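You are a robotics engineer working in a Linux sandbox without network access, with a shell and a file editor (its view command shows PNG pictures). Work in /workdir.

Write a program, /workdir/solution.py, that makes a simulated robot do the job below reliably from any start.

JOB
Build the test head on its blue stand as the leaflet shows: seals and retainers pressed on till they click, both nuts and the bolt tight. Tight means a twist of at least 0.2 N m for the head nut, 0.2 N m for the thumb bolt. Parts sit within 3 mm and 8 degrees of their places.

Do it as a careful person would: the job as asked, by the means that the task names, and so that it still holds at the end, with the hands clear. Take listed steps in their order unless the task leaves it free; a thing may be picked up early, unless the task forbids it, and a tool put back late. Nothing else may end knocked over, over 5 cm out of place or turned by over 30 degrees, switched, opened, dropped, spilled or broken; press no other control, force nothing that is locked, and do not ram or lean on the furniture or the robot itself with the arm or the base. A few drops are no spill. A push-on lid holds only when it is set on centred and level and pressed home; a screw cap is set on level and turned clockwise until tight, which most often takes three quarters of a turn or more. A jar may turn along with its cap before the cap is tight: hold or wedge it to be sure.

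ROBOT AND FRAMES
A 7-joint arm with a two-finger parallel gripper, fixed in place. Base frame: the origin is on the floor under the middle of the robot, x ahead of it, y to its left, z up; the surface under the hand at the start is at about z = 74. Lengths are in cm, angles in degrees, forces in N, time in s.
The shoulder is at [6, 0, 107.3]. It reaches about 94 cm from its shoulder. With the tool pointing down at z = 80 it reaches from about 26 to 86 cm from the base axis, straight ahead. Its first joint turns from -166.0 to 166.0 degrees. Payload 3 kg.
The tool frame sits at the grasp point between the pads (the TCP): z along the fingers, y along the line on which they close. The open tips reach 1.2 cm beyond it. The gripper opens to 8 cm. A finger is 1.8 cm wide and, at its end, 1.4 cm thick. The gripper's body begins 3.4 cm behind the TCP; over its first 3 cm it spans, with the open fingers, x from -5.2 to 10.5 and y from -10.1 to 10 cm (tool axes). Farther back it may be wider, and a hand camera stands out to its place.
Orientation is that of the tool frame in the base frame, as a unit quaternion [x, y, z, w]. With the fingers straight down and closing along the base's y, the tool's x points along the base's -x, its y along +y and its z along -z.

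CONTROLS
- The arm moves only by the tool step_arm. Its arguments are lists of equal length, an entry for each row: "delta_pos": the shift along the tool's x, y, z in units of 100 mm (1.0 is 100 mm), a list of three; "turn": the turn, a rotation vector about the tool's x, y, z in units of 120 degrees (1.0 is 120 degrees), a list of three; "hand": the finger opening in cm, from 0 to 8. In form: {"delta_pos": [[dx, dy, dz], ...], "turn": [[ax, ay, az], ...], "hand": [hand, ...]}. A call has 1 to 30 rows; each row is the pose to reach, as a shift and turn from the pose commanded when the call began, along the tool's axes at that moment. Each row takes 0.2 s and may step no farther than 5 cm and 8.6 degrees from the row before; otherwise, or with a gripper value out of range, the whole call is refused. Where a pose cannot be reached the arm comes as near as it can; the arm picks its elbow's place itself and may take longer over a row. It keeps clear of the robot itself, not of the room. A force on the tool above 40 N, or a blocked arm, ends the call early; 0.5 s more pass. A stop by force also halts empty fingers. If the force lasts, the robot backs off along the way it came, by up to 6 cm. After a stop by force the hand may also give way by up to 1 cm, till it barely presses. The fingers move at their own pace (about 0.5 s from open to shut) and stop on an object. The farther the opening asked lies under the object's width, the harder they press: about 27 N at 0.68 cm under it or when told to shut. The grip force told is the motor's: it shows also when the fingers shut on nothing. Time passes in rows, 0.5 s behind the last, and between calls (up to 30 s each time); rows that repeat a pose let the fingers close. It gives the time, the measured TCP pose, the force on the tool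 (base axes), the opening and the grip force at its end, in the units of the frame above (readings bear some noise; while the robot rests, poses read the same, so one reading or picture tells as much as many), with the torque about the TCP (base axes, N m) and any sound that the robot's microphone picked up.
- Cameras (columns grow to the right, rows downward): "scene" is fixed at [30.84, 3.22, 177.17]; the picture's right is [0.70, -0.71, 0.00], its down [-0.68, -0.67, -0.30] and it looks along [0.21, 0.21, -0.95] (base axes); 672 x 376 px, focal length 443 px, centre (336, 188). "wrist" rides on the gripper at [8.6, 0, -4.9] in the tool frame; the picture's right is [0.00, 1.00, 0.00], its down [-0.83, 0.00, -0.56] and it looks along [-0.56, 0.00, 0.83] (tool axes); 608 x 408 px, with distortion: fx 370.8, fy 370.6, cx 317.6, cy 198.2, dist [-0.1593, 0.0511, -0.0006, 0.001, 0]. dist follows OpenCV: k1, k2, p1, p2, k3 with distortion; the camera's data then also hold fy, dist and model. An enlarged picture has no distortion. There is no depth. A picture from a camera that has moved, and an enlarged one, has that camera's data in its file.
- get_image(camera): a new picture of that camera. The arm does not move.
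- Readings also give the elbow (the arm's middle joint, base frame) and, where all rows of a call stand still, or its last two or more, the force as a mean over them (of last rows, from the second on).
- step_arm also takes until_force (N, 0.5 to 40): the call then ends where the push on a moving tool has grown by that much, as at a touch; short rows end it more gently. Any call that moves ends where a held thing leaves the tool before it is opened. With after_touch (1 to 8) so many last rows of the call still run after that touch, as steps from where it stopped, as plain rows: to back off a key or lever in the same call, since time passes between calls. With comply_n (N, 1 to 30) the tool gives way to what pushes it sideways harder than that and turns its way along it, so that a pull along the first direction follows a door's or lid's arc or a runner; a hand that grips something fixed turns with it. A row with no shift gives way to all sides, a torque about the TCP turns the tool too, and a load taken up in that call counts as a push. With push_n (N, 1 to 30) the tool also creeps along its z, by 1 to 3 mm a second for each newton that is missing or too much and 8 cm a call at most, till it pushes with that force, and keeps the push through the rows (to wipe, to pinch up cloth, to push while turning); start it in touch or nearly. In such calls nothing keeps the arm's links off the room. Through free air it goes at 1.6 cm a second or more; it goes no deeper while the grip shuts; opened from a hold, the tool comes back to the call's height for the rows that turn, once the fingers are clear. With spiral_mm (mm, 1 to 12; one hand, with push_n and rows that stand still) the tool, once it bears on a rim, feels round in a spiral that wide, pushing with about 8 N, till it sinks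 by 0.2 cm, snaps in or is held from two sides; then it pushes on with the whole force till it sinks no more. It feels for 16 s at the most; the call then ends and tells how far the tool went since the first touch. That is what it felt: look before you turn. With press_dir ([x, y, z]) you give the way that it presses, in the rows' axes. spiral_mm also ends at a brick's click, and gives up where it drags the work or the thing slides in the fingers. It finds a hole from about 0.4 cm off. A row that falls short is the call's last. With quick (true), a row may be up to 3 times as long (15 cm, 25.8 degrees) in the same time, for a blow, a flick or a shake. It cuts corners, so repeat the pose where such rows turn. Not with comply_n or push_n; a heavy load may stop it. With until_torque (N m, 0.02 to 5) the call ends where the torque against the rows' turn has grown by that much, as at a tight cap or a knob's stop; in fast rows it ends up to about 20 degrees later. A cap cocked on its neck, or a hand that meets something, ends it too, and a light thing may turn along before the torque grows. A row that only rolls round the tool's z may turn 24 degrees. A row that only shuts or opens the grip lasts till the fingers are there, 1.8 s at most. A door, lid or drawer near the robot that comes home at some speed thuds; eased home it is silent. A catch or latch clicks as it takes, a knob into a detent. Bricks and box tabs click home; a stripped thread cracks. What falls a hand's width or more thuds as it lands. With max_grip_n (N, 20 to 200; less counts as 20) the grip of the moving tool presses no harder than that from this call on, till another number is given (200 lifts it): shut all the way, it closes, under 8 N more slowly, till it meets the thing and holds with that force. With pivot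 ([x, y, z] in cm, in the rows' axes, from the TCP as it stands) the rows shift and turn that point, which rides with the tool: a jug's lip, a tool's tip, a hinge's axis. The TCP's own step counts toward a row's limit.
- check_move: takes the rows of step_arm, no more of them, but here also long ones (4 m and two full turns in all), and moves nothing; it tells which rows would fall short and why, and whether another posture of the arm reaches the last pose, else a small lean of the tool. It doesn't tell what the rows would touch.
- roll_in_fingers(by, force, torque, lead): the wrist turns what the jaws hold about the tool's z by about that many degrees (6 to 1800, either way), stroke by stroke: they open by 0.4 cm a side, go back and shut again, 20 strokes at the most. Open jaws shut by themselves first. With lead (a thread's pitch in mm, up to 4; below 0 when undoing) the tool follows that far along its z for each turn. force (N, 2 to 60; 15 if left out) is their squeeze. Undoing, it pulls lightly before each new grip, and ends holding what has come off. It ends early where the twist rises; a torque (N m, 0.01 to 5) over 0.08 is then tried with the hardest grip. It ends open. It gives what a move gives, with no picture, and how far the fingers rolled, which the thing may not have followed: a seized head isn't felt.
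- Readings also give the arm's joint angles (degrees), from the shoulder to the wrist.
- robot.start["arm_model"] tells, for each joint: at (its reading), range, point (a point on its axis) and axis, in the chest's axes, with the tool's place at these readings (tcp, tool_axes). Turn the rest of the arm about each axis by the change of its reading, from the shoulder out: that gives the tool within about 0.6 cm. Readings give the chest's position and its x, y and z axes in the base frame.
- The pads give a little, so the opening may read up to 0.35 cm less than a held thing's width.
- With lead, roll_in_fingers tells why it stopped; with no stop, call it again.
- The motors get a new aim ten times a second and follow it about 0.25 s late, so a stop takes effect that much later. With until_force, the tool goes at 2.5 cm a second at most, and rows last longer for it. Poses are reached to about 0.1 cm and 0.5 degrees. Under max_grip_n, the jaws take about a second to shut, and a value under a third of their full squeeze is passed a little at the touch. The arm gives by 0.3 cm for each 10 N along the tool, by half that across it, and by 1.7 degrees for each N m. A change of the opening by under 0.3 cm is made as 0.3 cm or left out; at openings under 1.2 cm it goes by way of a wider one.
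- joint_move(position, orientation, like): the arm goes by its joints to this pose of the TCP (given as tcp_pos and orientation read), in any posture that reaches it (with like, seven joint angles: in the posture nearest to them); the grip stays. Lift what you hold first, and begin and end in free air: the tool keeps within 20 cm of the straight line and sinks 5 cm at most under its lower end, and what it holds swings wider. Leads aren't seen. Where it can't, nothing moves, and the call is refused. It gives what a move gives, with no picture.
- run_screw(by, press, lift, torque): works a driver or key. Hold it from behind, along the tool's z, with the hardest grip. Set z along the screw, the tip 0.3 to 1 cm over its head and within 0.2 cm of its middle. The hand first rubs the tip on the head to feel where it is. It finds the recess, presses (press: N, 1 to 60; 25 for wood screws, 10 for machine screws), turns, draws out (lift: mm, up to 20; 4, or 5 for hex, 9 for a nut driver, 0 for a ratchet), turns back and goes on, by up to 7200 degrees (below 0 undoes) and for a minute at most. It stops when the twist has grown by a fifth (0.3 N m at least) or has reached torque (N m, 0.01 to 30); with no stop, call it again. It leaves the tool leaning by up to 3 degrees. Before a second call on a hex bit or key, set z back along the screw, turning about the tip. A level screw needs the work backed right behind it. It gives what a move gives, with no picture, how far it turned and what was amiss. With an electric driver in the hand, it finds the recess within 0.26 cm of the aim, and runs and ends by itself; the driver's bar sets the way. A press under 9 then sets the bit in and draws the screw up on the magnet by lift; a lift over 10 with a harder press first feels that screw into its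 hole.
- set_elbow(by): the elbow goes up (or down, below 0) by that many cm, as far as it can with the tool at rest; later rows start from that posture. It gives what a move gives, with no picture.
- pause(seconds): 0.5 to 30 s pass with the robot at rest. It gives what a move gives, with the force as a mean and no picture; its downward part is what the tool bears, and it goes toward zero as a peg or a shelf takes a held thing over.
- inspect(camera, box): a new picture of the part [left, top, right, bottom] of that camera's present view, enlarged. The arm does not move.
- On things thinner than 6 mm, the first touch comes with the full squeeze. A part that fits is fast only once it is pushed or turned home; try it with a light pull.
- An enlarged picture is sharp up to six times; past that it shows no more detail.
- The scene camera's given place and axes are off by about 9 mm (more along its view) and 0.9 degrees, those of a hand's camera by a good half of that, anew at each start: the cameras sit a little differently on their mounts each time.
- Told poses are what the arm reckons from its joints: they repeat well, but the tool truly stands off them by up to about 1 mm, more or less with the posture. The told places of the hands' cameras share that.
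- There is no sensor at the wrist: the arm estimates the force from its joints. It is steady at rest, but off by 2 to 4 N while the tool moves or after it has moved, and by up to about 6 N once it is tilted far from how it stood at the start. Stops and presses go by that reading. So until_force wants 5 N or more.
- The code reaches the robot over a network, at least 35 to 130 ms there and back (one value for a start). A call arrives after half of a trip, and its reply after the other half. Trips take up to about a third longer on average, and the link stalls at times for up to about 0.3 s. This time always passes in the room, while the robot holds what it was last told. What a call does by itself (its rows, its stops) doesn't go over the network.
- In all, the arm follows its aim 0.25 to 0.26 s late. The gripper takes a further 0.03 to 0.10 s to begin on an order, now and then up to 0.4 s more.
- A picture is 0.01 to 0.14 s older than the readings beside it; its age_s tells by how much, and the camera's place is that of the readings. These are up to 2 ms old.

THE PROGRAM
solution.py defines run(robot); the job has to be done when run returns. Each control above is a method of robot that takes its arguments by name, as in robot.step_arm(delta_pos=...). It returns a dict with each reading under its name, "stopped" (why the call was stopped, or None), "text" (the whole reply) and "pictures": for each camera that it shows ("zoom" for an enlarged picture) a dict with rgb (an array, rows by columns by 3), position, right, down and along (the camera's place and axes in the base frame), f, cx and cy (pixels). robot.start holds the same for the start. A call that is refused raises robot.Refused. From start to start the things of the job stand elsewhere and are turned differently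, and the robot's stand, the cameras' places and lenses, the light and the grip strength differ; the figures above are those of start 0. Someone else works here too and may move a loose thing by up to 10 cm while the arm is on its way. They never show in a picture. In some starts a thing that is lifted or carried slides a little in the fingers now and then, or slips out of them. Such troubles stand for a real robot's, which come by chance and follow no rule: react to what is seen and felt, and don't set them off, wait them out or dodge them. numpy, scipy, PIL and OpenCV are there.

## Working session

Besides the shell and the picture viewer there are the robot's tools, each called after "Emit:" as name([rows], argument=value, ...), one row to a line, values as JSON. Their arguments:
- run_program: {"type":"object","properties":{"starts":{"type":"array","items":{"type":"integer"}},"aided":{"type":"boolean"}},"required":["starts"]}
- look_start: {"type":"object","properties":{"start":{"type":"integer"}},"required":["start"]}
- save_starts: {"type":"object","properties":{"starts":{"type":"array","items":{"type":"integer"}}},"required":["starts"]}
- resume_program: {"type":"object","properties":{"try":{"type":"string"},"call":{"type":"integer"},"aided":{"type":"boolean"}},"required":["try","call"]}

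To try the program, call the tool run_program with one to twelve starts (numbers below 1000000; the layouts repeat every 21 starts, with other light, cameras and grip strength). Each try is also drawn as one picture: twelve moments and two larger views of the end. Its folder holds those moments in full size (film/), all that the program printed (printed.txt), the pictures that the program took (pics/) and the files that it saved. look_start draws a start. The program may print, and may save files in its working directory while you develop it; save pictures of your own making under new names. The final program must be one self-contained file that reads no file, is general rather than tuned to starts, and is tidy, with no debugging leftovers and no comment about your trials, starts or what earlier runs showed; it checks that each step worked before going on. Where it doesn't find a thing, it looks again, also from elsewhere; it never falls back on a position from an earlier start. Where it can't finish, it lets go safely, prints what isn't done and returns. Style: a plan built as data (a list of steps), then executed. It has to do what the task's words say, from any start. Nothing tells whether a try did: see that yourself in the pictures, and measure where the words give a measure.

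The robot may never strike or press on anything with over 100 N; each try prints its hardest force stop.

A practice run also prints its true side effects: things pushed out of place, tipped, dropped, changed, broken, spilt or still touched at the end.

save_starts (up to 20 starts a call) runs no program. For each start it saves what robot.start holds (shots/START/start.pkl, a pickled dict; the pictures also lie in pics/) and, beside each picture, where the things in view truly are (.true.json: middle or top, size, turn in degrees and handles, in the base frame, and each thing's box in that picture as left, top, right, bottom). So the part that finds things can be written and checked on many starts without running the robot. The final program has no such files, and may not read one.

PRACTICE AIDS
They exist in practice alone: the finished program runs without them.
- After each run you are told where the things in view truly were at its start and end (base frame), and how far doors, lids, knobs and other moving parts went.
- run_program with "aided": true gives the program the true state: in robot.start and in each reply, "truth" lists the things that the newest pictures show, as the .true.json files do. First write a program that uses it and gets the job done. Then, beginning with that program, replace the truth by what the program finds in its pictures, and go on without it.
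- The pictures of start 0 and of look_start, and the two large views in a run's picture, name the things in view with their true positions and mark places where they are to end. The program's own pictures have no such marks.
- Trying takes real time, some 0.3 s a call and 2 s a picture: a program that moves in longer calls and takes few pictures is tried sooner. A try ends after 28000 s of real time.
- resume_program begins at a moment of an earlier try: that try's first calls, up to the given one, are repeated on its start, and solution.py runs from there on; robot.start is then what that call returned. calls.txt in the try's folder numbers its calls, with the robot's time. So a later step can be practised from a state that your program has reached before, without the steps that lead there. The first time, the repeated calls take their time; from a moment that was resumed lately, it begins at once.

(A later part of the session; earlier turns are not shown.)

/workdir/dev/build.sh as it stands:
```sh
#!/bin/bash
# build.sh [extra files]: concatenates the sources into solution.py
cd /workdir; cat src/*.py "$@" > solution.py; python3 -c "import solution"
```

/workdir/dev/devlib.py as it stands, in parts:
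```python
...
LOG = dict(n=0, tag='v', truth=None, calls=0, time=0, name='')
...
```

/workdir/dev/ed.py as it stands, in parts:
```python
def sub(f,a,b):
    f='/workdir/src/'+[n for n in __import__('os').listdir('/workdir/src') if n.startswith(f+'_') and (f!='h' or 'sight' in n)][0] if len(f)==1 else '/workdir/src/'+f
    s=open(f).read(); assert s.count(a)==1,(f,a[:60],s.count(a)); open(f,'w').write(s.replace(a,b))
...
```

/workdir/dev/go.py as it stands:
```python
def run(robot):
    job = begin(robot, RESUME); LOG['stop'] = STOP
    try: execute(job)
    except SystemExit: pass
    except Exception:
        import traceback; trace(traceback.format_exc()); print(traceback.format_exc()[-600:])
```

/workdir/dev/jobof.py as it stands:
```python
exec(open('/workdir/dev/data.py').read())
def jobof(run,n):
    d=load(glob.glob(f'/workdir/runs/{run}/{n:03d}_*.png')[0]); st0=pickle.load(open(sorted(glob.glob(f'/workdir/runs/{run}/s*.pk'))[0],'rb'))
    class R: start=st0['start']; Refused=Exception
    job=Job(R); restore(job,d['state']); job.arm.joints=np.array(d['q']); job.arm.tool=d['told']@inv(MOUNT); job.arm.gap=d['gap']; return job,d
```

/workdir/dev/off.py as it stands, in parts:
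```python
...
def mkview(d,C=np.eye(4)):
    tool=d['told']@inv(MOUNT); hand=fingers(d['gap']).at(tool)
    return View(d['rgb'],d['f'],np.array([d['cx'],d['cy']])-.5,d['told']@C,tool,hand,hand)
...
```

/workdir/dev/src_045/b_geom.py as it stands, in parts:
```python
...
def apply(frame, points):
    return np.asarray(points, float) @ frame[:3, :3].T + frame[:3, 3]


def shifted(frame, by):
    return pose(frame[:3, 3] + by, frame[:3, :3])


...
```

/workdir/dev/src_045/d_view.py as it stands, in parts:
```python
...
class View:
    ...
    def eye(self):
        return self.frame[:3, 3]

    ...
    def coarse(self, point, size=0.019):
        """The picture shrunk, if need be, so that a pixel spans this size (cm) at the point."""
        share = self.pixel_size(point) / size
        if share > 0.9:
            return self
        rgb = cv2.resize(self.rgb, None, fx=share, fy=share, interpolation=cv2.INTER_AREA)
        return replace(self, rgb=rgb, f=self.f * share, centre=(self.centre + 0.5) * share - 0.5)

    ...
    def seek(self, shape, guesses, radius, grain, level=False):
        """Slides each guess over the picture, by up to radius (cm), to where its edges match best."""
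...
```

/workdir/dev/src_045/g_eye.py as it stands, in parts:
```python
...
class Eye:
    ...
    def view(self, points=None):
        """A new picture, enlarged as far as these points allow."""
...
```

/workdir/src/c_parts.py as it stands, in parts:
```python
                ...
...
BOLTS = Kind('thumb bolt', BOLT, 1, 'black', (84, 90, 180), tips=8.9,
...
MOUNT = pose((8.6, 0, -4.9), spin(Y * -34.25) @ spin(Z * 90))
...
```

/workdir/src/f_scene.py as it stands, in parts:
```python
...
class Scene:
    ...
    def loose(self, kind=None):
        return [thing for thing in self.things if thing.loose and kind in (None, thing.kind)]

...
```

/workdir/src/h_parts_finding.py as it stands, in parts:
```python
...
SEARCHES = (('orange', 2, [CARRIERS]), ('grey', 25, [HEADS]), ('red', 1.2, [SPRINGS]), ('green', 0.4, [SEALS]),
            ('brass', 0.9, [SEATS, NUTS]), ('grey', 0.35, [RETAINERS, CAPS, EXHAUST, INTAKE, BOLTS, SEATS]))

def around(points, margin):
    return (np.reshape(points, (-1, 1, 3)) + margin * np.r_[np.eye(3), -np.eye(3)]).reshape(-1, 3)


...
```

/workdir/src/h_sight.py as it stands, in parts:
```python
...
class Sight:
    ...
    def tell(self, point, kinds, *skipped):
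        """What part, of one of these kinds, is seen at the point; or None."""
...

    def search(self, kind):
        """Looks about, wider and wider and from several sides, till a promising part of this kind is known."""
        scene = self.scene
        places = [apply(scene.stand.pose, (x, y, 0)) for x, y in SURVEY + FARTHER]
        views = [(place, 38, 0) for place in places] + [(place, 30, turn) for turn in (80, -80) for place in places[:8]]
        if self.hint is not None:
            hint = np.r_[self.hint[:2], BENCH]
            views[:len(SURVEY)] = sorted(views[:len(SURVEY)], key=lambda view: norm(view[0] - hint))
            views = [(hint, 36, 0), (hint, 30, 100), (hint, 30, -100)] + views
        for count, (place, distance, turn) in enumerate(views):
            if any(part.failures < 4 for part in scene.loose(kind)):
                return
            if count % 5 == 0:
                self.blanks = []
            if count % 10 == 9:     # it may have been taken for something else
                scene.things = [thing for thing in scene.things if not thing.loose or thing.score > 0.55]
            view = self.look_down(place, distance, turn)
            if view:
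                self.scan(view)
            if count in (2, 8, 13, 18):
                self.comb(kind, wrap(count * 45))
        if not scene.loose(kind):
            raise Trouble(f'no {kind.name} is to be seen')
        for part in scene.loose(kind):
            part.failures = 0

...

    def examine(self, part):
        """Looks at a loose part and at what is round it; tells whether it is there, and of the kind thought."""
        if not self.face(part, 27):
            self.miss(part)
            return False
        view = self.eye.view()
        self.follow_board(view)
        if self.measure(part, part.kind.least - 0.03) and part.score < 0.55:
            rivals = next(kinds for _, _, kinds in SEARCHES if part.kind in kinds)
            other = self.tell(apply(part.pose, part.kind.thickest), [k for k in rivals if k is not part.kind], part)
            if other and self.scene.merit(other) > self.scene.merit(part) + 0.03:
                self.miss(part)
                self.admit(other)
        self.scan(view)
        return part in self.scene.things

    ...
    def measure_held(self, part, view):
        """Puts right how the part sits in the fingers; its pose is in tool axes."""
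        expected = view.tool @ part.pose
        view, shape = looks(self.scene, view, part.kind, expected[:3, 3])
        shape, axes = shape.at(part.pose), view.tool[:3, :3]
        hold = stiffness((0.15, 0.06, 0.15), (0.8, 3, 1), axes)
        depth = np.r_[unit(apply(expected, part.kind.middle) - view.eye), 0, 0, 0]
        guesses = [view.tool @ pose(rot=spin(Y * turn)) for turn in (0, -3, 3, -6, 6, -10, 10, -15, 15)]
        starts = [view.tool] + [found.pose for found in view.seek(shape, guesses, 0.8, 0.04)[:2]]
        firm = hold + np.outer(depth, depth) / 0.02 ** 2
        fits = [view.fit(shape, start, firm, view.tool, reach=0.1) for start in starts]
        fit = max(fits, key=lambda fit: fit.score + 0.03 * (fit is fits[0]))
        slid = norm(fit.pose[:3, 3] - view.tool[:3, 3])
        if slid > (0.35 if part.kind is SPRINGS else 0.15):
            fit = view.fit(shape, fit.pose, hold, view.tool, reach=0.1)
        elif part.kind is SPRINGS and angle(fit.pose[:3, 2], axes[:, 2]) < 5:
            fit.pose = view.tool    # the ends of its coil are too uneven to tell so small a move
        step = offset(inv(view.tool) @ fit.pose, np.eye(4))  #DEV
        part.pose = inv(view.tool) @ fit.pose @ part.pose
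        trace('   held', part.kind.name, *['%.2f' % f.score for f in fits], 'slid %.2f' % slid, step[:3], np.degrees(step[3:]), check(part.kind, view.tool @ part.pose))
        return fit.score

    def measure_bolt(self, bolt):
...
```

```bash
cd /workdir && cat dev/t7.py | head -30; python3 - <<'EOF'
exec(open('/workdir/dev/ed.py').read())
sub('c',"'black', (84, 90, 180), tips","'black', (84, 90), tips")
sub('h','''            if count % 10 == 9:     # it may have been taken for something else
                scene.things = [thing for thing in scene.things if not thing.loose or thing.score > 0.55]
''','''            if count in (3, 9, 19):
                self.doubt(kind, count > 3)
''')
sub('h','''    def search(self, kind):''','''    def doubt(self, kind, thorough):
        """Looks again at the parts that one of this kind may have been taken for; first at those too many."""
        scene = self.scene
        for part in scene.loose():
            many = sum(other.kind is part.kind for other in scene.things) > part.kind.count
            if part.kind in rivals(kind) and (many or thorough) and part in scene.things and not scene.loose(kind):
                self.examine(part, 1)

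    def search(self, kind):''')
sub('h','''    def examine(self, part):
        """Looks at a loose part and at what is round it; tells whether it is there, and of the kind thought."""''','''    def examine(self, part, sure=0.55):
        """Looks at a loose part and at what is round it; tells whether it is there, and of the kind thought."""''')
sub('h','''and part.score < 0.55:
            rivals = next(kinds for _, _, kinds in SEARCHES if part.kind in kinds)
            other = self.tell(apply(part.pose, part.kind.thickest), [k for k in rivals if k is not part.kind], part)''','''and part.score < sure:
            other = self.tell(apply(part.pose, part.kind.thickest), rivals(part.kind), part)''')
sub('h_parts_finding.py','''def around(points, margin):''','''def rivals(kind):
    """The other kinds of the same colour."""
    return [other for other in next(kinds for _, _, kinds in SEARCHES if kind in kinds) if other is not kind]


def around(points, margin):''')
sub('h','''            fit.pose = view.tool    # the ends of its coil are too uneven to tell so small a move
''','''            fit.pose = view.tool    # the ends of its coil are too uneven to tell so small a move
        if fit.score < 0.55 and part.kind.size > 3:
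            sunk = [shifted(guess, -Z * drop) for guess in guesses for drop in (0.5, 1, 1.5, 2)]
            fits = [view.fit(shape, found.pose, hold, reach=0.15) for found in view.seek(shape, sunk, 0.6, 0.05)[:4]]
            fit = max(fits + [fit], key=lambda other: other.score + 0.08 * (other is fit))
''')
EOF
dev/mk.sh; cat > /tmp/t.py <<'EOF'
exec(open('/workdir/dev/jobof.py').read())
def trace(*a): print(*a)
for n in (198,199,200,209):
    job,d=jobof('049_start105',n); LOG['truth']=d['truth']
    v=mkview(d,d['state']['C']); v.tool=v.frame@inv(MOUNT@np.eye(4)) if v.tool is None else v.tool
    v=v.coarse(v.tool[:3,3]+-Z*3); v.screen=v.hand
    t0=time.time(); print(job.sight.measure_held(job.held,v),time.time()-t0)
EOF
OMP_NUM_THREADS=1 python3 /tmp/t.py
```

```text
exec(open('/workdir/dev/jobof.py').read())
import re
cases=[]
for run in sorted(glob.glob('/workdir/runs/039_*')+glob.glob('/workdir/runs/04[0-9]_*')):
    seen=set()
    for l in open(run+'/log.txt'):
        if '=====' in l: tag=l
        m=re.match(r'\[\d+ \d+ (\d+)\]\s+held (.*?) 0\.',l)
        if m and tag not in seen: seen.add(tag); cases.append((os.path.basename(run),int(m[1]),m[2]))
PL={p.name.replace(' ','_'):p for _,p in PLAN if p}
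def one(c):
    job,d=jobof(c[0],c[1]); v=mkview(d,d['state']['C']); h=job.held; v.tool=job.arm.tool
    place=PL[d['name'][8:]]; pts=np.r_[apply(job.arm.tool@h.pose,h.kind.shape.skin()),around(job.target(place)[:3,3],2.5)]
    v=v.coarse((pts.min(0)+pts.max(0))/2); v.screen=v.hand=fingers(d['gap']).at(job.arm.tool)
    p0=h.pose.copy(); s=job.sight.measure_held(h,v)
    ts=[t for t in d['truth'] or [] if TRUE_NAMES.get(t['name']) is h.kind and 'centre' in t]
    e=None
    if ts:
        t=min(ts,key=lambda t:norm(t['centre']-job.arm.tool[:3,3])); e=apply(h.pose,h.kind.middle)-apply(inv(job.arm.tool),t['centre'])
    return c,s,e,apply(h.pose,h.kind.middle)-apply(p0,h.kind.middle)
with Pool(2) as p: R=p.map(one,cases)
print(len(R))
for k in sorted({c[2] for c,*_ in R}):
    rs=[r for r in R if r[0][2]==k]; E=np.array([r[2] for r in rs if r[2] is not None and norm(r[2])<3])
    print(k,len(rs),'score %.2f min %.2f'%(np.median([r[1] for r in rs]),min(r[1] for r in rs)),'err',E.mean(0).round(2),E.std(0).round(2))
for c,s,e,m in R:
    if s<0.42 or (e is not None and 3>norm(e)>0.24): print(c,'%.2f'%s,None if e is None else e.round(2),'moved',m.round(2))
   held rocker carrier 0.70 0.70 0.70 0.67 slid 0.76 [-0.05 -0.02  1.3 ] [-0.    0.26 -0.07] | err [ 0.04 -0.09  0.02] t0
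0.7030284795143925 0.6594901084899902
   held rocker carrier 0.68 0.43 0.44 0.68 slid 0.07 [-0.56  0.05  0.71] [1.07 9.15 0.01] | err [ 0.01 -0.12 -0.01] t9
0.6830972044198839 0.5594472885131836
   held rocker carrier 0.70 0.70 0.45 0.43 slid 0.07 [-0.6   0.09  0.66] [0.42 3.67 0.24] | err [-0.03 -0.13 -0.05] t4
0.6993295141890633 0.5766313076019287
   held rocker carrier 0.67 0.67 0.49 slid 0.05 [-0.05 -0.02 -0.01] [ 0.33 -0.22 -0.24] | err [-0.04  0.01  0.06] t1
0.6708293460818545 0.18607568740844727
```

```bash
cd /workdir && OMP_NUM_THREADS=1 timeout 550 python3 dev/t7.py 2>&1 | tail -40
```

```text
Traceback (most recent call last):
  File "/workdir/dev/t7.py", line 6, in <module>
    for l in open(run+'/log.txt'):
             ~~~~^^^^^^^^^^^^^^^^
FileNotFoundError: [Errno 2] No such file or directory: '/workdir/runs/042_start100/log.txt'
```

```bash
cd /workdir && sed -i "s#glob.glob('/workdir/runs/039_\*')+glob.glob('/workdir/runs/04\[0-9\]_\*')#glob.glob('/workdir/runs/04[01579]_*')#" dev/t7.py && OMP_NUM_THREADS=1 timeout 550 python3 dev/t7.py 2>&1 | tail -50
```

```text
exhaust valve 49 score 0.74 min 0.57 err [-0.03  0.    0.02] [0.08 0.07 0.06]
head nut 98 score 0.69 min 0.51 err [-0.03 -0.01  0.02] [0.1  0.07 0.05]
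intake valve 62 score 0.70 min 0.39 err [ 0.01 -0.04 -0.11] [0.12 0.11 0.34]
lash cap 86 score 0.74 min 0.64 err [0.03 0.   0.  ] [0.09 0.09 0.04]
rocker carrier 42 score 0.67 min 0.57 err [-0.04 -0.02 -0.03] [0.08 0.06 0.03]
spring retainer 88 score 0.72 min 0.59 err [-0.05  0.    0.02] [0.09 0.08 0.04]
spring seat 95 score 0.63 min 0.58 err [-0.03 -0.    0.02] [0.1  0.08 0.04]
stem seal 91 score 0.70 min 0.62 err [ 0.01 -0.    0.01] [0.11 0.08 0.04]
valve spring 90 score 0.62 min 0.49 err [-0.01  0.    0.05] [0.13 0.07 0.08]
('040_start50', 167, 'valve spring') 0.57 [-0.08  0.05  0.24] moved [-0.15  0.03  0.11]
('040_start52', 57, 'exhaust valve') 0.76 [-0.14  0.08  0.24] moved [0.01 0.   0.02]
('040_start52', 62, 'cylinder head') 0.47 [-0.3  -0.02  0.14] moved [-0.02 -0.02 -0.03]
('040_start52', 67, 'head nut') 0.58 [-0.36 -0.04  0.2 ] moved [-0.05 -0.   -0.07]
('040_start56', 129, 'valve spring') 0.58 [-0.26 -0.02 -0.01] moved [-0.19 -0.01 -0.03]
('040_start57', 142, 'spring retainer') 0.79 [-0.18 -0.12  0.14] moved [-0.07 -0.01 -0.09]
('040_start60', 132, 'valve spring') 0.65 [ 0.06 -0.22  0.08] moved [ 0. -0. -0.]
('040_start60', 139, 'valve spring') 0.59 [-0.52 -0.14  0.2 ] moved [-0.32  0.02  0.23]
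('045_start63', 120, 'valve spring') 0.61 [ 0.23 -0.02 -0.09] moved [-0.  0.  0.]
('045_start63', 125, 'valve spring') 0.63 [ 0.26 -0.11  0.06] moved [-0.  0.  0.]
('045_start63', 153, 'lash cap') 0.78 [ 0.22 -0.08 -0.07] moved [-0.02 -0.01 -0.06]
('045_start63', 158, 'lash cap') 0.81 [ 0.26  0.02 -0.06] moved [-0.   -0.01 -0.03]
('045_start67', 160, 'valve spring') 0.80 [0.24 0.   0.11] moved [ 0. -0.  0.]
('045_start72', 123, 'intake valve') 0.54 [ 0.18 -0.19 -1.13] moved [ 0.11 -0.06 -1.11]
('045_start72', 137, 'intake valve') 0.47 [-0.01 -0.22 -0.72] moved [-0.1  -0.07 -0.71]
('045_start72', 150, 'intake valve') 0.39 [-0.01 -0.22  0.04] moved [-0.07 -0.08  0.06]
('045_start72', 300, 'intake valve') 0.60 [ 0.24 -0.22 -1.29] moved [ 0.08 -0.05 -0.94]
('045_start72', 422, 'intake valve') 0.50 [-0.02 -0.22 -0.72] moved [-0.09 -0.05 -0.7 ]
('045_start73', 107, 'intake valve') 0.66 [ 0.38 -0.16 -1.15] moved [ 0.16 -0.06 -1.08]
('045_start73', 189, 'intake valve') 0.62 [ 0.3  -0.18 -0.96] moved [ 0.19 -0.03 -0.97]
('045_start73', 207, 'intake valve') 0.52 [ 0.2  -0.21 -0.67] moved [-0.01 -0.04 -0.6 ]
('045_start73', 218, 'intake valve') 0.67 [ 0.33 -0.09 -1.11] moved [ 0.14 -0.04 -1.1 ]
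('045_start85', 60, 'exhaust valve') 0.74 [-0.22  0.09  0.09] moved [ 0.03 -0.    0.03]
('045_start85', 112, 'spring seat') 0.63 [-0.26  0.09 -0.01] moved [ 0.   -0.02 -0.  ]
('045_start85', 117, 'spring seat') 0.63 [-0.28  0.07  0.02] moved [ 0.03 -0.02  0.04]
('045_start85', 139, 'valve spring') 0.61 [-0.27 -0.01  0.13] moved [-0.05 -0.01  0.13]
('045_start85', 153, 'spring retainer') 0.73 [-0.21  0.12  0.03] moved [-0.02 -0.02  0.  ]
('045_start85', 162, 'spring retainer') 0.76 [-0.25  0.    0.07] moved [ 0.03 -0.02  0.06]
('047_start93', 69, 'head nut') 0.71 [-0.2  -0.01  0.17] moved [ 0.01  0.01 -0.02]
('047_start93', 100, 'spring seat') 0.61 [-0.26 -0.01  0.15] moved [ 0.02 -0.    0.  ]
('047_start93', 105, 'stem seal') 0.76 [-0.24 -0.03  0.16] moved [-0.02  0.01 -0.03]
('047_start93', 111, 'stem seal') 0.75 [-0.22 -0.04  0.14] moved [ 0. -0. -0.]
('047_start93', 125, 'valve spring') 0.64 [-0.21 -0.02  0.13] moved [0. 0. 0.]
('047_start93', 138, 'spring retainer') 0.79 [-0.26 -0.01  0.1 ] moved [-0.03 -0.   -0.04]
('047_start96', 69, 'head nut') 0.63 [-0.22  0.04  0.1 ] moved [0.03 0.   0.03]
('049_start108', 138, 'valve spring') 0.60 [-0.04  0.09 -0.32] moved [ 0. -0. -0.]
('049_start111', 138, 'valve spring') 0.61 [ 0.22 -0.12 -0.05] moved [ 0. -0.  0.]
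('049_start114', 127, 'valve spring') 0.61 [-0.18  0.11  0.13] moved [-0.07  0.    0.1 ]
('049_start115', 120, 'valve spring') 0.55 [0.24 0.06 0.08] moved [-0.  0.  0.]
('049_start124', 152, 'valve spring') 0.52 [-0.23  0.06  0.1 ] moved [-0.06 -0.01  0.07]
('049_start124', 164, 'valve spring') 0.60 [-0.22  0.03  0.14] moved [-0.06  0.02  0.07]
```

```bash
cd /workdir && ls && ls dev src && wc -l src/*.py && cat dev/strip.py && cat dev/mk.sh
```

```text
dev
pics
runs
shots
solution.py
src
start0
dev:
an1.py
armlib.py
build.sh
cal2.pkl
clean_042.py
data.py
devlib.py
drops.py
e1.py
e2.py
e3.py
e4.py
ed.py
feat.py
feat2.py
flip.py
go.py
jobof.py
lg.sh
lib0.py
m1.py
m2.py
m3.py
m4.py
m5.py
m6.py
m7.py
m8.py
m9.py
mech.py
mk.sh
mkd.sh
mont.py
off.py
offjob.py
rect.py
sheet.py
short.py
show.py
src_031
src_035
src_040
src_041
src_045
src_old
strip.py
t1.py
t2.py
t2b.py
t3.py
t4.py
t5.py
t6.py
t7.py
t8.py
track.py
trueC.pk
x1.py
x10.py
x11.py
x12.py
x2.py
x3.py
x4.py
x5.py
x6.py
x7.py
x8.py
x9.py

src:
a_head.py
b_geom.py
c_parts.py
d_view.py
e_arm.py
f_scene.py
g_eye.py
h_parts_finding.py
h_sight.py
i_grasps.py
j_job.py
k_plan.py
    17 src/a_head.py
   229 src/b_geom.py
   218 src/c_parts.py
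   213 src/d_view.py
   134 src/e_arm.py
   218 src/f_scene.py
    80 src/g_eye.py
   207 src/h_parts_finding.py
   418 src/h_sight.py
   248 src/i_grasps.py
   411 src/j_job.py
    69 src/k_plan.py
  2462 total
import glob, re, sys
text = ''.join(open(f).read() for f in sorted(glob.glob('/workdir/src/*.py')))
out = []
for line in text.split('\n'):
    s = line.strip()
    if s.startswith(('trace(', 'if found: trace(', "LOG['tag']", 'job.done =', 'self.done =')) or s.endswith('#DEV'):
        continue
    line = re.sub(r'; trace\(.*$', '', line).replace('PLAN[len(job.done):]', 'list(PLAN)')
    out.append(line)
text = re.sub(r'\n{4,}', '\n\n\n', '\n'.join(out))
text = re.sub(r'(?<=[^\n])\n\n# -----', '\n\n\n# -----', text)
for word in ('trace', 'LOG', 'check(', 'checkpoint', '.done'):
    assert word not in text.replace('recheck(', ''), word
open('/workdir/solution.py', 'w').write(text)
for n, line in enumerate(text.split('\n'), 1):
    if len(line) > 120: print('long', n, len(line), line.strip()[:70])
print(len(text.split('\n')), 'lines')
#!/bin/bash
# mk.sh [stop step] [resume state]
cd /workdir; R=None; [ -n "$2" ] && R="'$2'"; echo "STOP, RESUME = ${1:-99}, $R" > /tmp/opt.py; dev/build.sh dev/devlib.py /tmp/opt.py dev/go.py
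```

```bash
cd /workdir && cat src/a_head.py src/b_geom.py src/c_parts.py
```

```text
"""Builds the test head on its stand, as the leaflet shows.

Lengths are in cm, angles in degrees, forces in N; poses are 4 x 4 matrices in the base frame.
Parts are found and measured by fitting their edges to wrist camera pictures; grasps and paths
are chosen with a clearance model of the hand. PLAN, at the end, lists the steps.
"""
from collections import Counter
from dataclasses import dataclass, field, replace
from functools import cached_property

import cv2
import numpy as np
from numpy.linalg import inv, norm
from scipy.optimize import least_squares
from scipy.spatial import ConvexHull, KDTree
from scipy.spatial.transform import Rotation


# ---------------------------------------------------------------- poses

X, Y, Z = np.eye(3)


class Trouble(Exception):
    """A step did not work as meant."""


class Slip(Trouble):
    """What the fingers held is no longer between them as it was."""


def unit(v):
    return v / np.maximum(norm(v, axis=-1, keepdims=True), 1e-12)


def spin(rotvec):
    """Rotation matrix for a rotation vector in degrees."""
    return cv2.Rodrigues(np.radians(np.asarray(rotvec, float)))[0]


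def rotvec(rot):
    return Rotation.from_matrix(rot).as_rotvec(degrees=True)


def true_axes(rot):
    """The rotation nearest to a matrix whose entries were rounded."""
    left, _, right = np.linalg.svd(rot)
    return left @ right


def pose(at=(0, 0, 0), rot=np.eye(3)):
    out = np.eye(4)
    out[:3, :3], out[:3, 3] = rot, at
    return out


def apply(frame, points):
    return np.asarray(points, float) @ frame[:3, :3].T + frame[:3, 3]


def shifted(frame, by):
    return pose(frame[:3, 3] + by, frame[:3, :3])


def angle(a, b):
    return np.degrees(np.arctan2(norm(np.cross(a, b)), a @ b))


def swing(a, b):
    """The smallest rotation that takes direction a to direction b."""
    axis = np.cross(a, b)
    if norm(axis) < 1e-9:
        axis = np.cross(a, X if abs(a[0]) < 0.9 else Y)
    return spin(unit(axis) * angle(a, b))


def heading(v):
    return np.degrees(np.arctan2(v[1], v[0]))


def wrap(degrees):
    return (degrees + 180) % 360 - 180


def between(a, b, share):
    turn = spin(rotvec(b[:3, :3] @ a[:3, :3].T) * share)
    return pose(a[:3, 3] + (b[:3, 3] - a[:3, 3]) * share, turn @ a[:3, :3])


def spread(a, b, step):
    """Evenly spaced points inside the stretch from a to b."""
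    count = max(1, round(norm(b - a) / step))
    return a + np.outer((np.arange(count) + 0.5) / count, b - a)


# ---------------------------------------------------------------- solids

class Lathe:
    """A solid of revolution about z, from a profile of (radius, height) pairs."""

    def __init__(self, *profile, outline=False):
        self.profile, self.outline = np.array(profile, float), outline      # outline: it shows no creases
        way = unit(np.diff(self.profile, axis=0))
        sharp = np.r_[True, (way[1:] * way[:-1]).sum(1) < 0.9, True][:len(profile)]
        self.rings = self.profile[sharp & (self.profile[:, 0] > 0)]
        self.spans = np.c_[self.profile[:-1], self.profile[1:]]

    @staticmethod
    def circles(rings, step):
        counts = np.maximum(8, 2 * np.pi * rings[:, 0] / step).astype(int)
        turn = np.concatenate([(np.arange(n) + 0.5) * 2 * np.pi / n for n in counts])
        r, z = np.repeat(rings, counts, axis=0).T
        cos, sin = np.cos(turn), np.sin(turn)
        return np.c_[r * cos, r * sin, z], np.c_[-sin, cos, 0 * z]

    def edges(self, eye, step):
        """Points and tangents of the creases, and of the outline as seen from the eye."""
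        points, tangents = self.circles(self.rings, step)
        if self.outline:
            behind = ~self.hides(points, unit(points - eye), 0.1)
            points, tangents = points[behind], tangents[behind]
        found = [(points, tangents)]
        far, toward = np.hypot(*eye[:2]), np.arctan2(eye[1], eye[0])
        for r0, z0, r1, z1 in self.spans[self.spans[:, 3] - self.spans[:, 1] > step / 2]:
            radius_at_eye = r0 + (r1 - r0) * (eye[2] - z0) / (z1 - z0)
            if abs(radius_at_eye) < far:
                for turn in toward + np.array([-1, 1]) * np.arccos(radius_at_eye / far):
                    out = np.array([np.cos(turn), np.sin(turn), 0])
                    a, b = out * r0 + Z * z0, out * r1 + Z * z1
                    points = spread(a, b, step)
                    found.append((points, np.tile(unit(b - a), (len(points), 1))))
        return [np.concatenate(column) for column in zip(*found)]

    def hides(self, points, rays, slack):
        """Which rays meet the solid, farther than slack from their start."""
        r0, z0, r1, z1 = self.spans.T
        slope = (r1 - r0) / np.where(z1 == z0, 1e-9, z1 - z0)
        (px, py, pz), (dx, dy, dz) = points.T[:, :, None], rays.T[:, :, None]
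        flat, hit = z1 == z0, np.zeros(len(points), bool)
        with np.errstate(all='ignore'):
            t = (z0[flat] - pz) / dz
            r = np.hypot(px + t * dx, py + t * dy)
            hit |= ((t > slack) & ((r - r0[flat]) * (r - r1[flat]) < 0)).any(1)
            r0, z0, z1, slope = r0[~flat], z0[~flat], z1[~flat], slope[~flat]
            here, growth = r0 + slope * (pz - z0), slope * dz
            a, b = dx * dx + dy * dy - growth ** 2, px * dx + py * dy - here * growth
            root = np.sqrt(b * b - a * (px * px + py * py - here ** 2))
            for t in ((-b - root) / a, (-b + root) / a):
                z = pz + t * dz
                hit |= ((t > slack) & ((z - z0) * (z - z1) < 0)).any(1)
        return hit

    def skin(self, step):
        rings = [spread(span[:2], span[2:], step) for span in self.spans]
        return self.circles(np.concatenate(rings + [self.rings]), step)[0]

    def pieces(self):
        """Sets of points whose convex hulls cover the solid."""
        turn = np.arange(24) * np.pi / 12
        circle = np.c_[np.cos(turn), np.sin(turn), 0 * turn]
        return [np.r_[circle * r0 + Z * z0, circle * r1 + Z * z1] for r0, z0, r1, z1 in self.spans]


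class Hull:
    """A convex solid, from its corners."""

    def __init__(self, corners):
        self.corners = np.array(corners, float)
        hull = ConvexHull(self.corners)
        self.planes, self.triangles = np.unique(hull.equations.round(6), axis=0), self.corners[hull.simplices]
        self.creases = [self.corners[np.delete(hull.simplices[i], k)]
                        for i, others in enumerate(hull.neighbors) for k, j in enumerate(others)
                        if i < j and hull.equations[i, :3] @ hull.equations[j, :3] < 0.95]

    def edges(self, eye, step):
        points = [spread(a, b, step) for a, b in self.creases]
        tangents = unit(np.array([b - a for a, b in self.creases]))
        return np.concatenate(points), np.repeat(tangents, [len(p) for p in points], axis=0)

    def hides(self, points, rays, slack):
        height = points @ self.planes[:, :3].T + self.planes[:, 3]
        rate = rays @ self.planes[:, :3].T
        t = -height / np.where(rate == 0, 1e-9, rate)
        enter, leave = np.where(rate < 0, t, -np.inf).max(1), np.where(rate >= 0, t, np.inf).min(1)
        return leave > np.maximum(enter, 0) + slack

    def distances(self, points):
        """At least how far each point is outside; below 0 inside."""
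        return (points @ self.planes[:, :3].T + self.planes[:, 3]).max(1)

    def skin(self, step):
        points = [self.corners, self.edges(None, step)[0]]
        for a, b, c in self.triangles:
            for share in spread(np.zeros(1), np.ones(1), step / max(norm(b - a), norm(c - a)))[:, 0]:
                points.append(spread(a + (b - a) * share, a + (c - a) * share, step))
        return np.concatenate(points)

    def pieces(self):
        return [self.corners]


def block(xs, ys, zs):
    return Hull([(x, y, z) for x in xs for y in ys for z in zs])


class Shape:
    """Solids, each with its pose; a bare solid stands at the origin."""

    def __init__(self, *solids):
        self.solids = [s if isinstance(s, tuple) else (s, np.eye(4)) for s in solids]
        self.skins = {}

    def __add__(self, other):
        return Shape(*self.solids, *other.solids)

    def at(self, frame):
        return Shape(*[(solid, frame @ own) for solid, own in self.solids])

    def hides(self, points, eye, slack=0.04):
        rays, hidden = unit(eye - points), np.zeros(len(points), bool)
        for solid, own in self.solids:
            left = ~hidden
            hidden[left] = solid.hides(apply(inv(own), points[left]), rays[left] @ own[:3, :3], slack)
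        return hidden

    def edges(self, eye, step):
        """Points and tangents of the edges as they appear from the eye, hidden ones included."""
        found = [(solid.edges(apply(inv(own), eye), step), own) for solid, own in self.solids]
        return (np.concatenate([apply(own, points) for (points, _), own in found]),
                np.concatenate([tangents @ own[:3, :3].T for (_, tangents), own in found]))

    def skin(self, step=0.3):
        """Points that cover the surface."""
        if step not in self.skins:
            points = np.concatenate([apply(own, s.skin(step)) for s, own in self.solids])
            if len(points) > 2000:
                points = points[np.unique((points / step).round(), axis=0, return_index=True)[1]]
            self.skins[step] = points
        return self.skins[step]

    def pieces(self):
        return [apply(own, piece) for solid, own in self.solids for piece in solid.pieces()]

    def wrapping(self):
        """A box that holds the shape."""
        return block(*zip(self.skin().min(0), self.skin().max(0)))


# ---------------------------------------------------------------- the things of the job
# A part's origin is the middle of its foot, z up as it is built in. The stand's -y faces the robot.

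BENCH = 74.0
PLATE = 3.6                 # top of the stand's plate, over the bench
POCKET = 0.3                # depth of the valve pockets
STEMS = [np.array([side * 2.1, -0.9, 0]) for side in (-1, 1)]
STUDS = [np.array([side * 6.6, 0, 0]) for side in (-1, 1)]
DOWELS = [np.array([side * 1.5, 1.72, 0]) for side in (-1, 1)]
POST = np.array([0, 1.72, 0])
PEDESTALS = [np.array([-9.0, y, 0]) for y in (-8, -2)]


def slab(x, y, low, high):
    return block((-x, x), (-y, y), (low, high))


def mouth(radius, height):
    """The rim of a hole in a level face."""
    return Lathe((radius, height), (radius - 0.01, height))


def pin(radius, low, high, tip, chamfer):
    return Lathe((radius, low), (radius, high - chamfer), (tip, high), (0, high))


def each(solid, places):
    return [(solid, pose(at)) for at in places]


def valve(radius):
    return Shape(Lathe((0, 0), (radius, 0), (radius, 0.17), (0.8, 0.6), (0.5, 1.05), (0.348, 1.7), (0.348, 7.4),
                       (0.28, 7.46), (0.28, 7.64), (0.348, 7.7), (0.348, 8.89), (0.25, 9), (0, 9)))


def rocker(side):
    xs = (side * 1.65, side * 2.55)
    shaft = Lathe((0.5, 1.08), (0.5, 1.62), (0.845, 1.62), (0.845, 2.58), (0.5, 2.58), (0.5, 3.02), (0.42, 3.1),
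                  (0, 3.1))
    return [(shaft, pose(Z * 6.39, spin(Y * 90 * side))),
            Hull([(x, y, z) for x in xs for y, z in ((-3.1, 5.62), (-3.1, 6.28), (-0.6, 5.73), (-0.6, 6.96))]),
            Hull([(x, y, z) for x in xs for y, z in ((2.0, 6.2), (2.0, 6.79), (0.6, 5.73), (0.6, 6.96))]),
            (Lathe((0, 5.65), (0.22, 5.65), (0.22, 7.48), (0, 7.48)), pose((side * 2.1, 1.6, 0)))]


CORNERS = [np.array([x, y, 1]) for x in (-1, 1) for y in (-1, 1)]
STAND = Shape(
    Hull([sign * corner for sign in CORNERS for corner in
          ((10.47, 5.5, 0.26), (10.19, 5.78, 0.26), (10.47, 5.5, 1.315), (10.19, 5.78, 1.315), (10.19, 5.5, 1.595))]),
    slab(8.44, 3.56, 1.595, PLATE - 0.025),
    *each(pin(0.395, PLATE, 7.38, 0.3, 0.1), STUDS),
    *each(pin(0.46, 1.595, 1.75, 0.46, 0.01), [sign * (9.36, 4.68, 0) for sign in CORNERS]),
    (mouth(1.74, PLATE), pose(STEMS[0])), (mouth(1.49, PLATE), pose(STEMS[1])))
BOARD_PEGS = Shape((Lathe((0.9, 0.8), (0.9, 5.78), (0.44, 5.78), (0.44, 4.8)), pose((8.6, 7.1, 0))),
                   *each(pin(0.3, 0.8, 1.55, 0.18, 0.2), [(-3, 7.5, 0), (0, 7.5, 0)]))
BOARD = BOARD_PEGS + Shape(slab(12.48, 11.48, 0, 0.8), *each(Lathe((0.9, 0.8), (0.9, 1.5), (0, 1.5)), PEDESTALS))
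LEAFLET = Shape(Hull([(x, y, z) for x in (-21.1, 21.1) for y, z in ((0, 0), (0.2, 0), (14.4, 26.6), (14.5, 26.4))]))

HEAD = Shape(
    slab(4.58, 2.75, 0, 3.6), (mouth(0.545, 3.6), pose(POST)),
    *[block((side * 4.58, side * 8.06), (-1.46, 1.46), (0, 2.06)) for side in (-1, 1)],
    *each(mouth(0.455, 2.06), STUDS), *each(pin(0.3, 3.6, 4.52, 0.185, 0.2), DOWELS),
    *each(Lathe((0.575, 3.6), (0.575, 4.72), (0.515, 4.78), (0.39, 4.78), (0.39, 3.8)), STEMS))
NUT = Shape(Lathe((0.56, 0), (0.855, 0), (0.855, 0.5), (1.3, 0.5), (1.3, 1.39), (1.24, 1.45), (0.535, 1.45),
                  (0.435, 1.34), (0.435, 0.12), (0.56, 0)))
SEAT = Shape(Lathe((0.74, 0), (1.348, 0), (1.348, 0.3), (1.293, 0.355), (0.84, 0.355), (0.84, 0.58), (0.76, 0.66),
                   (0.67, 0.66), (0.62, 0.61), (0.62, 0.12), (0.74, 0)))
SEAL = Shape(Lathe((0.66, 0), (0.775, 0), (0.775, 0.42), (0.725, 0.485), (0.775, 0.55), (0.775, 0.94),
                   (0.675, 1.045), (0.49, 1.045), (0.39, 0.945), (0.39, 0.55), (0.5, 0.45), (0.61, 0.45),
                   (0.61, 0.05), (0.66, 0)))
SPRING = Shape(Lathe((0.92, 0), (1.12, 0), (1.19, 0.1), (1.19, 3.1), (1.12, 3.2), (0.92, 3.2), (0.92, 0)))
SPRING_OUTLINE = Shape(Lathe((0, 0), (1.12, 0), (1.19, 0.1), (1.19, 3.1), (1.12, 3.2), (0, 3.2), outline=True))
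RETAINER = Shape(Lathe((0.41, 0), (0.8, 0), (0.8, 0.38), (1.247, 0.38), (1.247, 0.945), (1.19, 1), (0.576, 1),
                       (0.576, 1.005), (0.41, 1.005), (0.41, 0)))
CAP = Shape(Lathe((0, 0.6), (0.39, 0.6), (0.39, 0.1), (0.495, 0), (0.62, 0), (0.65, 0.03), (0.65, 0.55), (0.6, 0.605),
                  (0.65, 0.66), (0.65, 0.915), (0.554, 1.02), (0, 1.02)))
CARRIER = Shape(slab(2.17, 0.97, 0, 1.07), slab(1.08, 0.975, 1.07, 7.38), mouth(0.655, 7.383),
                *each(mouth(0.33, 1.07), [(-1.5, 0, 0), (1.5, 0, 0)]), *rocker(-1), *rocker(1))
BOLT = Shape(Lathe((0, 0), (0.27, 0), (0.39, 0.15), (0.39, 8.13), (0.69, 8.13), (0.775, 8.21), (0.775, 8.82),
                   (1.2, 8.82), (1.28, 8.9), (1.28, 9.82), (1.2, 9.9), (0, 9.9)))


@dataclass(eq=False)
class Grip:
    """The pads close on the line from a to b, along across; on a round part, from any side."""
    a: np.ndarray
    b: np.ndarray
    width: float
    across: np.ndarray = None
    leeway: float = 0.45    # how much narrower than its width the part may turn out in the fingers


def band(low, high, width, across=None):
    return Grip(Z * low, Z * high, width, across)


def faces(height):
    """A grip on the two ends of a round part."""
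    return Grip(Z * height / 2, Z * height / 2, height, Z)


@dataclass(eq=False)
class Kind:
    name: str
    shape: Shape
    count: int = 1
    colour: str = ''
    leans: tuple = ()       # the leans at which it may come to rest
    steady: tuple = 1e-6    # it falls back on its foot from this lean; or from these, along x and y
    tips: float = 0.0       # how high over its foot the finger tips end when it is built in
    grips: tuple = ()       # the first is the one it is built in with
    core: float = None      # how high over its foot it looks thickest, if not in the middle
    shank: str = ''         # the colour of a long part away from where it is thickest
    slant: float = 0.0      # how far the fingers may slant from its axis when it is built in
    topples: float = 180    # it falls over on its top from this lean
    propped: tuple = ()     # the leans at which it may lie with one end on something
    decks: tuple = ()       # its level tops: middle x and y, half sizes, height

    @property
    def round(self):
        return len(self.shape.solids) == 1

    @cached_property
    def middle(self):
        return (self.shape.skin().min(0) + self.shape.skin().max(0)) / 2

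    @cached_property
    def size(self):
        return np.ptp(self.shape.skin(), axis=0).max()

    @property
    def least(self):
        """The score from which a fit counts as a sighting."""
        return 0.35 if self.size < 4 else 0.28

    @property
    def thickest(self):
        return self.middle if self.core is None else Z * self.core

    def tipping(self, ups):
        """How near it is to tipping over with these of its directions upward; below 1 it comes to stand."""
        leans = np.degrees(np.arccos(np.clip(abs(ups[..., 2]) if self is SPRINGS else ups[..., 2], -1, 1)))
        return (leans + 0.01) * norm(unit(ups[..., :2] + 1e-9) / self.steady, axis=-1)


STANDS = Kind('stand', STAND, decks=((0, 0, 10.4, 5.7, 1.6), (0, 0, 8.5, 3.6, PLATE)))
BOARDS = Kind('kitting board', BOARD, decks=((0, 0, 12.5, 11.5, 0.8), *[(*at[:2], 0.7, 0.7, 1.5) for at in PEDESTALS]))
LEAFLETS = Kind('leaflet', LEAFLET)
ANY = (0, 22, 45, 65, 90, 120, 152, 180)
INTAKE, EXHAUST = (Kind(f'{side} valve', valve(radius), 1, colour, leans, steady, 7.3, (band(3, 8.9, 0.7),), 0.3,
                        colour, propped=(60, 72, 84, 109, 121))
                   for side, radius, colour, leans, steady in (('intake', 1.6, 'steel', (0, 92, 98), 22),
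                                                               ('exhaust', 1.35, 'black', (0, 91, 97), 20)))
HEADS = Kind('cylinder head', HEAD, 1, 'steel', (0,), 15, 2.8, (band(0.5, 3.55, 5.6, Y),), propped=(11, 24),
             decks=((0, 0, 8.1, 1.5, 2.0), (0, 0, 4.6, 2.8, 3.6)))
NUTS = Kind('head nut', NUT, 2, 'brass', ANY, 30, 0.7, (band(0.5, 1.4, 2.62), faces(1.45)))
SEATS = Kind('spring seat', SEAT, 2, 'brass', ANY, 70, 0.0, (band(0, 0.33, 2.7), faces(0.66)), topples=92)
SEALS = Kind('stem seal', SEAL, 2, 'green', ANY, 35, 0.45, (band(0, 0.95, 1.55), faces(1.045)))
SPRINGS = Kind('valve spring', SPRING, 2, 'red', (0, 25, 70, 90), 22, 1.7, (band(0.2, 3.0, 2.38), faces(3.2)))
RETAINERS = Kind('spring retainer', RETAINER, 2, 'black', ANY, 30, 0.42, (band(0.38, 0.96, 2.5), faces(1)),
                 topples=100)
CAPS = Kind('lash cap', CAP, 2, 'steel', ANY, 32, 0.3, (band(0, 0.92, 1.3), faces(1.02)))
CARRIERS = Kind('rocker carrier', CARRIER, 1, 'orange', (0, 72, 82, 98), (18, 9), 5.8,
                (band(1.5, 7.3, 1.95, Y), band(1.5, 5.2, 2.16, X), band(6.0, 6.8, 6.2, X)), propped=(45, 58, 112, 125))
BOLTS = Kind('thumb bolt', BOLT, 1, 'black', (84, 90), tips=8.9,
             grips=(band(8.85, 9.87, 2.6), band(1, 8, 0.78)), core=9.3, shank='steel', slant=52,
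             propped=(62, 73, 102, 114, 126))


@dataclass(eq=False)
class Thing:
    kind: Kind
    pose: np.ndarray
    loose: bool = True
    score: float = 0.0      # how well it matched the picture it was found in
    failures: int = 0       # how often the hand has gone for it
    eyes: list = field(default_factory=list)    # from where it has been examined

    @property
    def shape(self):
        return self.kind.shape.at(self.pose)

    @property
    def skin(self):
        return apply(self.pose, self.kind.shape.skin(0.8 if self.kind.shape is LEAFLET else 0.3))

    @property
    def middle(self):
        return apply(self.pose, self.kind.middle)

    @property
    def merit(self):
        """Its score for comparing it with other kinds; a long part is not easily mistaken."""
        return self.score + 0.1 * (self.kind.size > 4)

    @property
    def lean(self):
        return angle(self.pose[:3, 2], Z)


# The hand in tool axes; a finger has the face of its pad at y = 0.
TIP = 1.2
FINGER = Shape(block((-0.9, 0.9), (0, 1.45), (-0.55, TIP)),
               Hull([(x, y, z) for x in (-1, 1) for y, z in
                     ((0.1, -0.55), (1.5, 0), (2.7, -2.2), (2.7, -3.4), (0.1, -3.4))]))
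BODY = Shape(Hull([sign * corner for sign in CORNERS for corner in
                   ((1.95, 10.2, -3.35), (2.25, 10.3, -4.2), (2.25, 10.3, -10))]),
             slab(3.3, 3.3, -10, -5), slab(6, 6, -30, -10), block((-5.4, -2.2), (-2.05, 2.05), (-10, -4.4)),
             block((2.2, 10.9), (-1.5, 1.5), (-10, -7.1)),
             Hull([(x, y, z) for y in (-1.5, 1.5) for x, z in
                   ((6.3, -7.1), (9.75, -4.75), (10.9, -6.3), (10.9, -7.1))]))
MOUNT = pose((8.6, 0, -4.9), spin(Y * -34.25) @ spin(Z * 90))


def fingers(gap):
    return FINGER.at(pose(Y * gap / 2)) + FINGER.at(pose(-Y * gap / 2, spin(Z * 180)))
```

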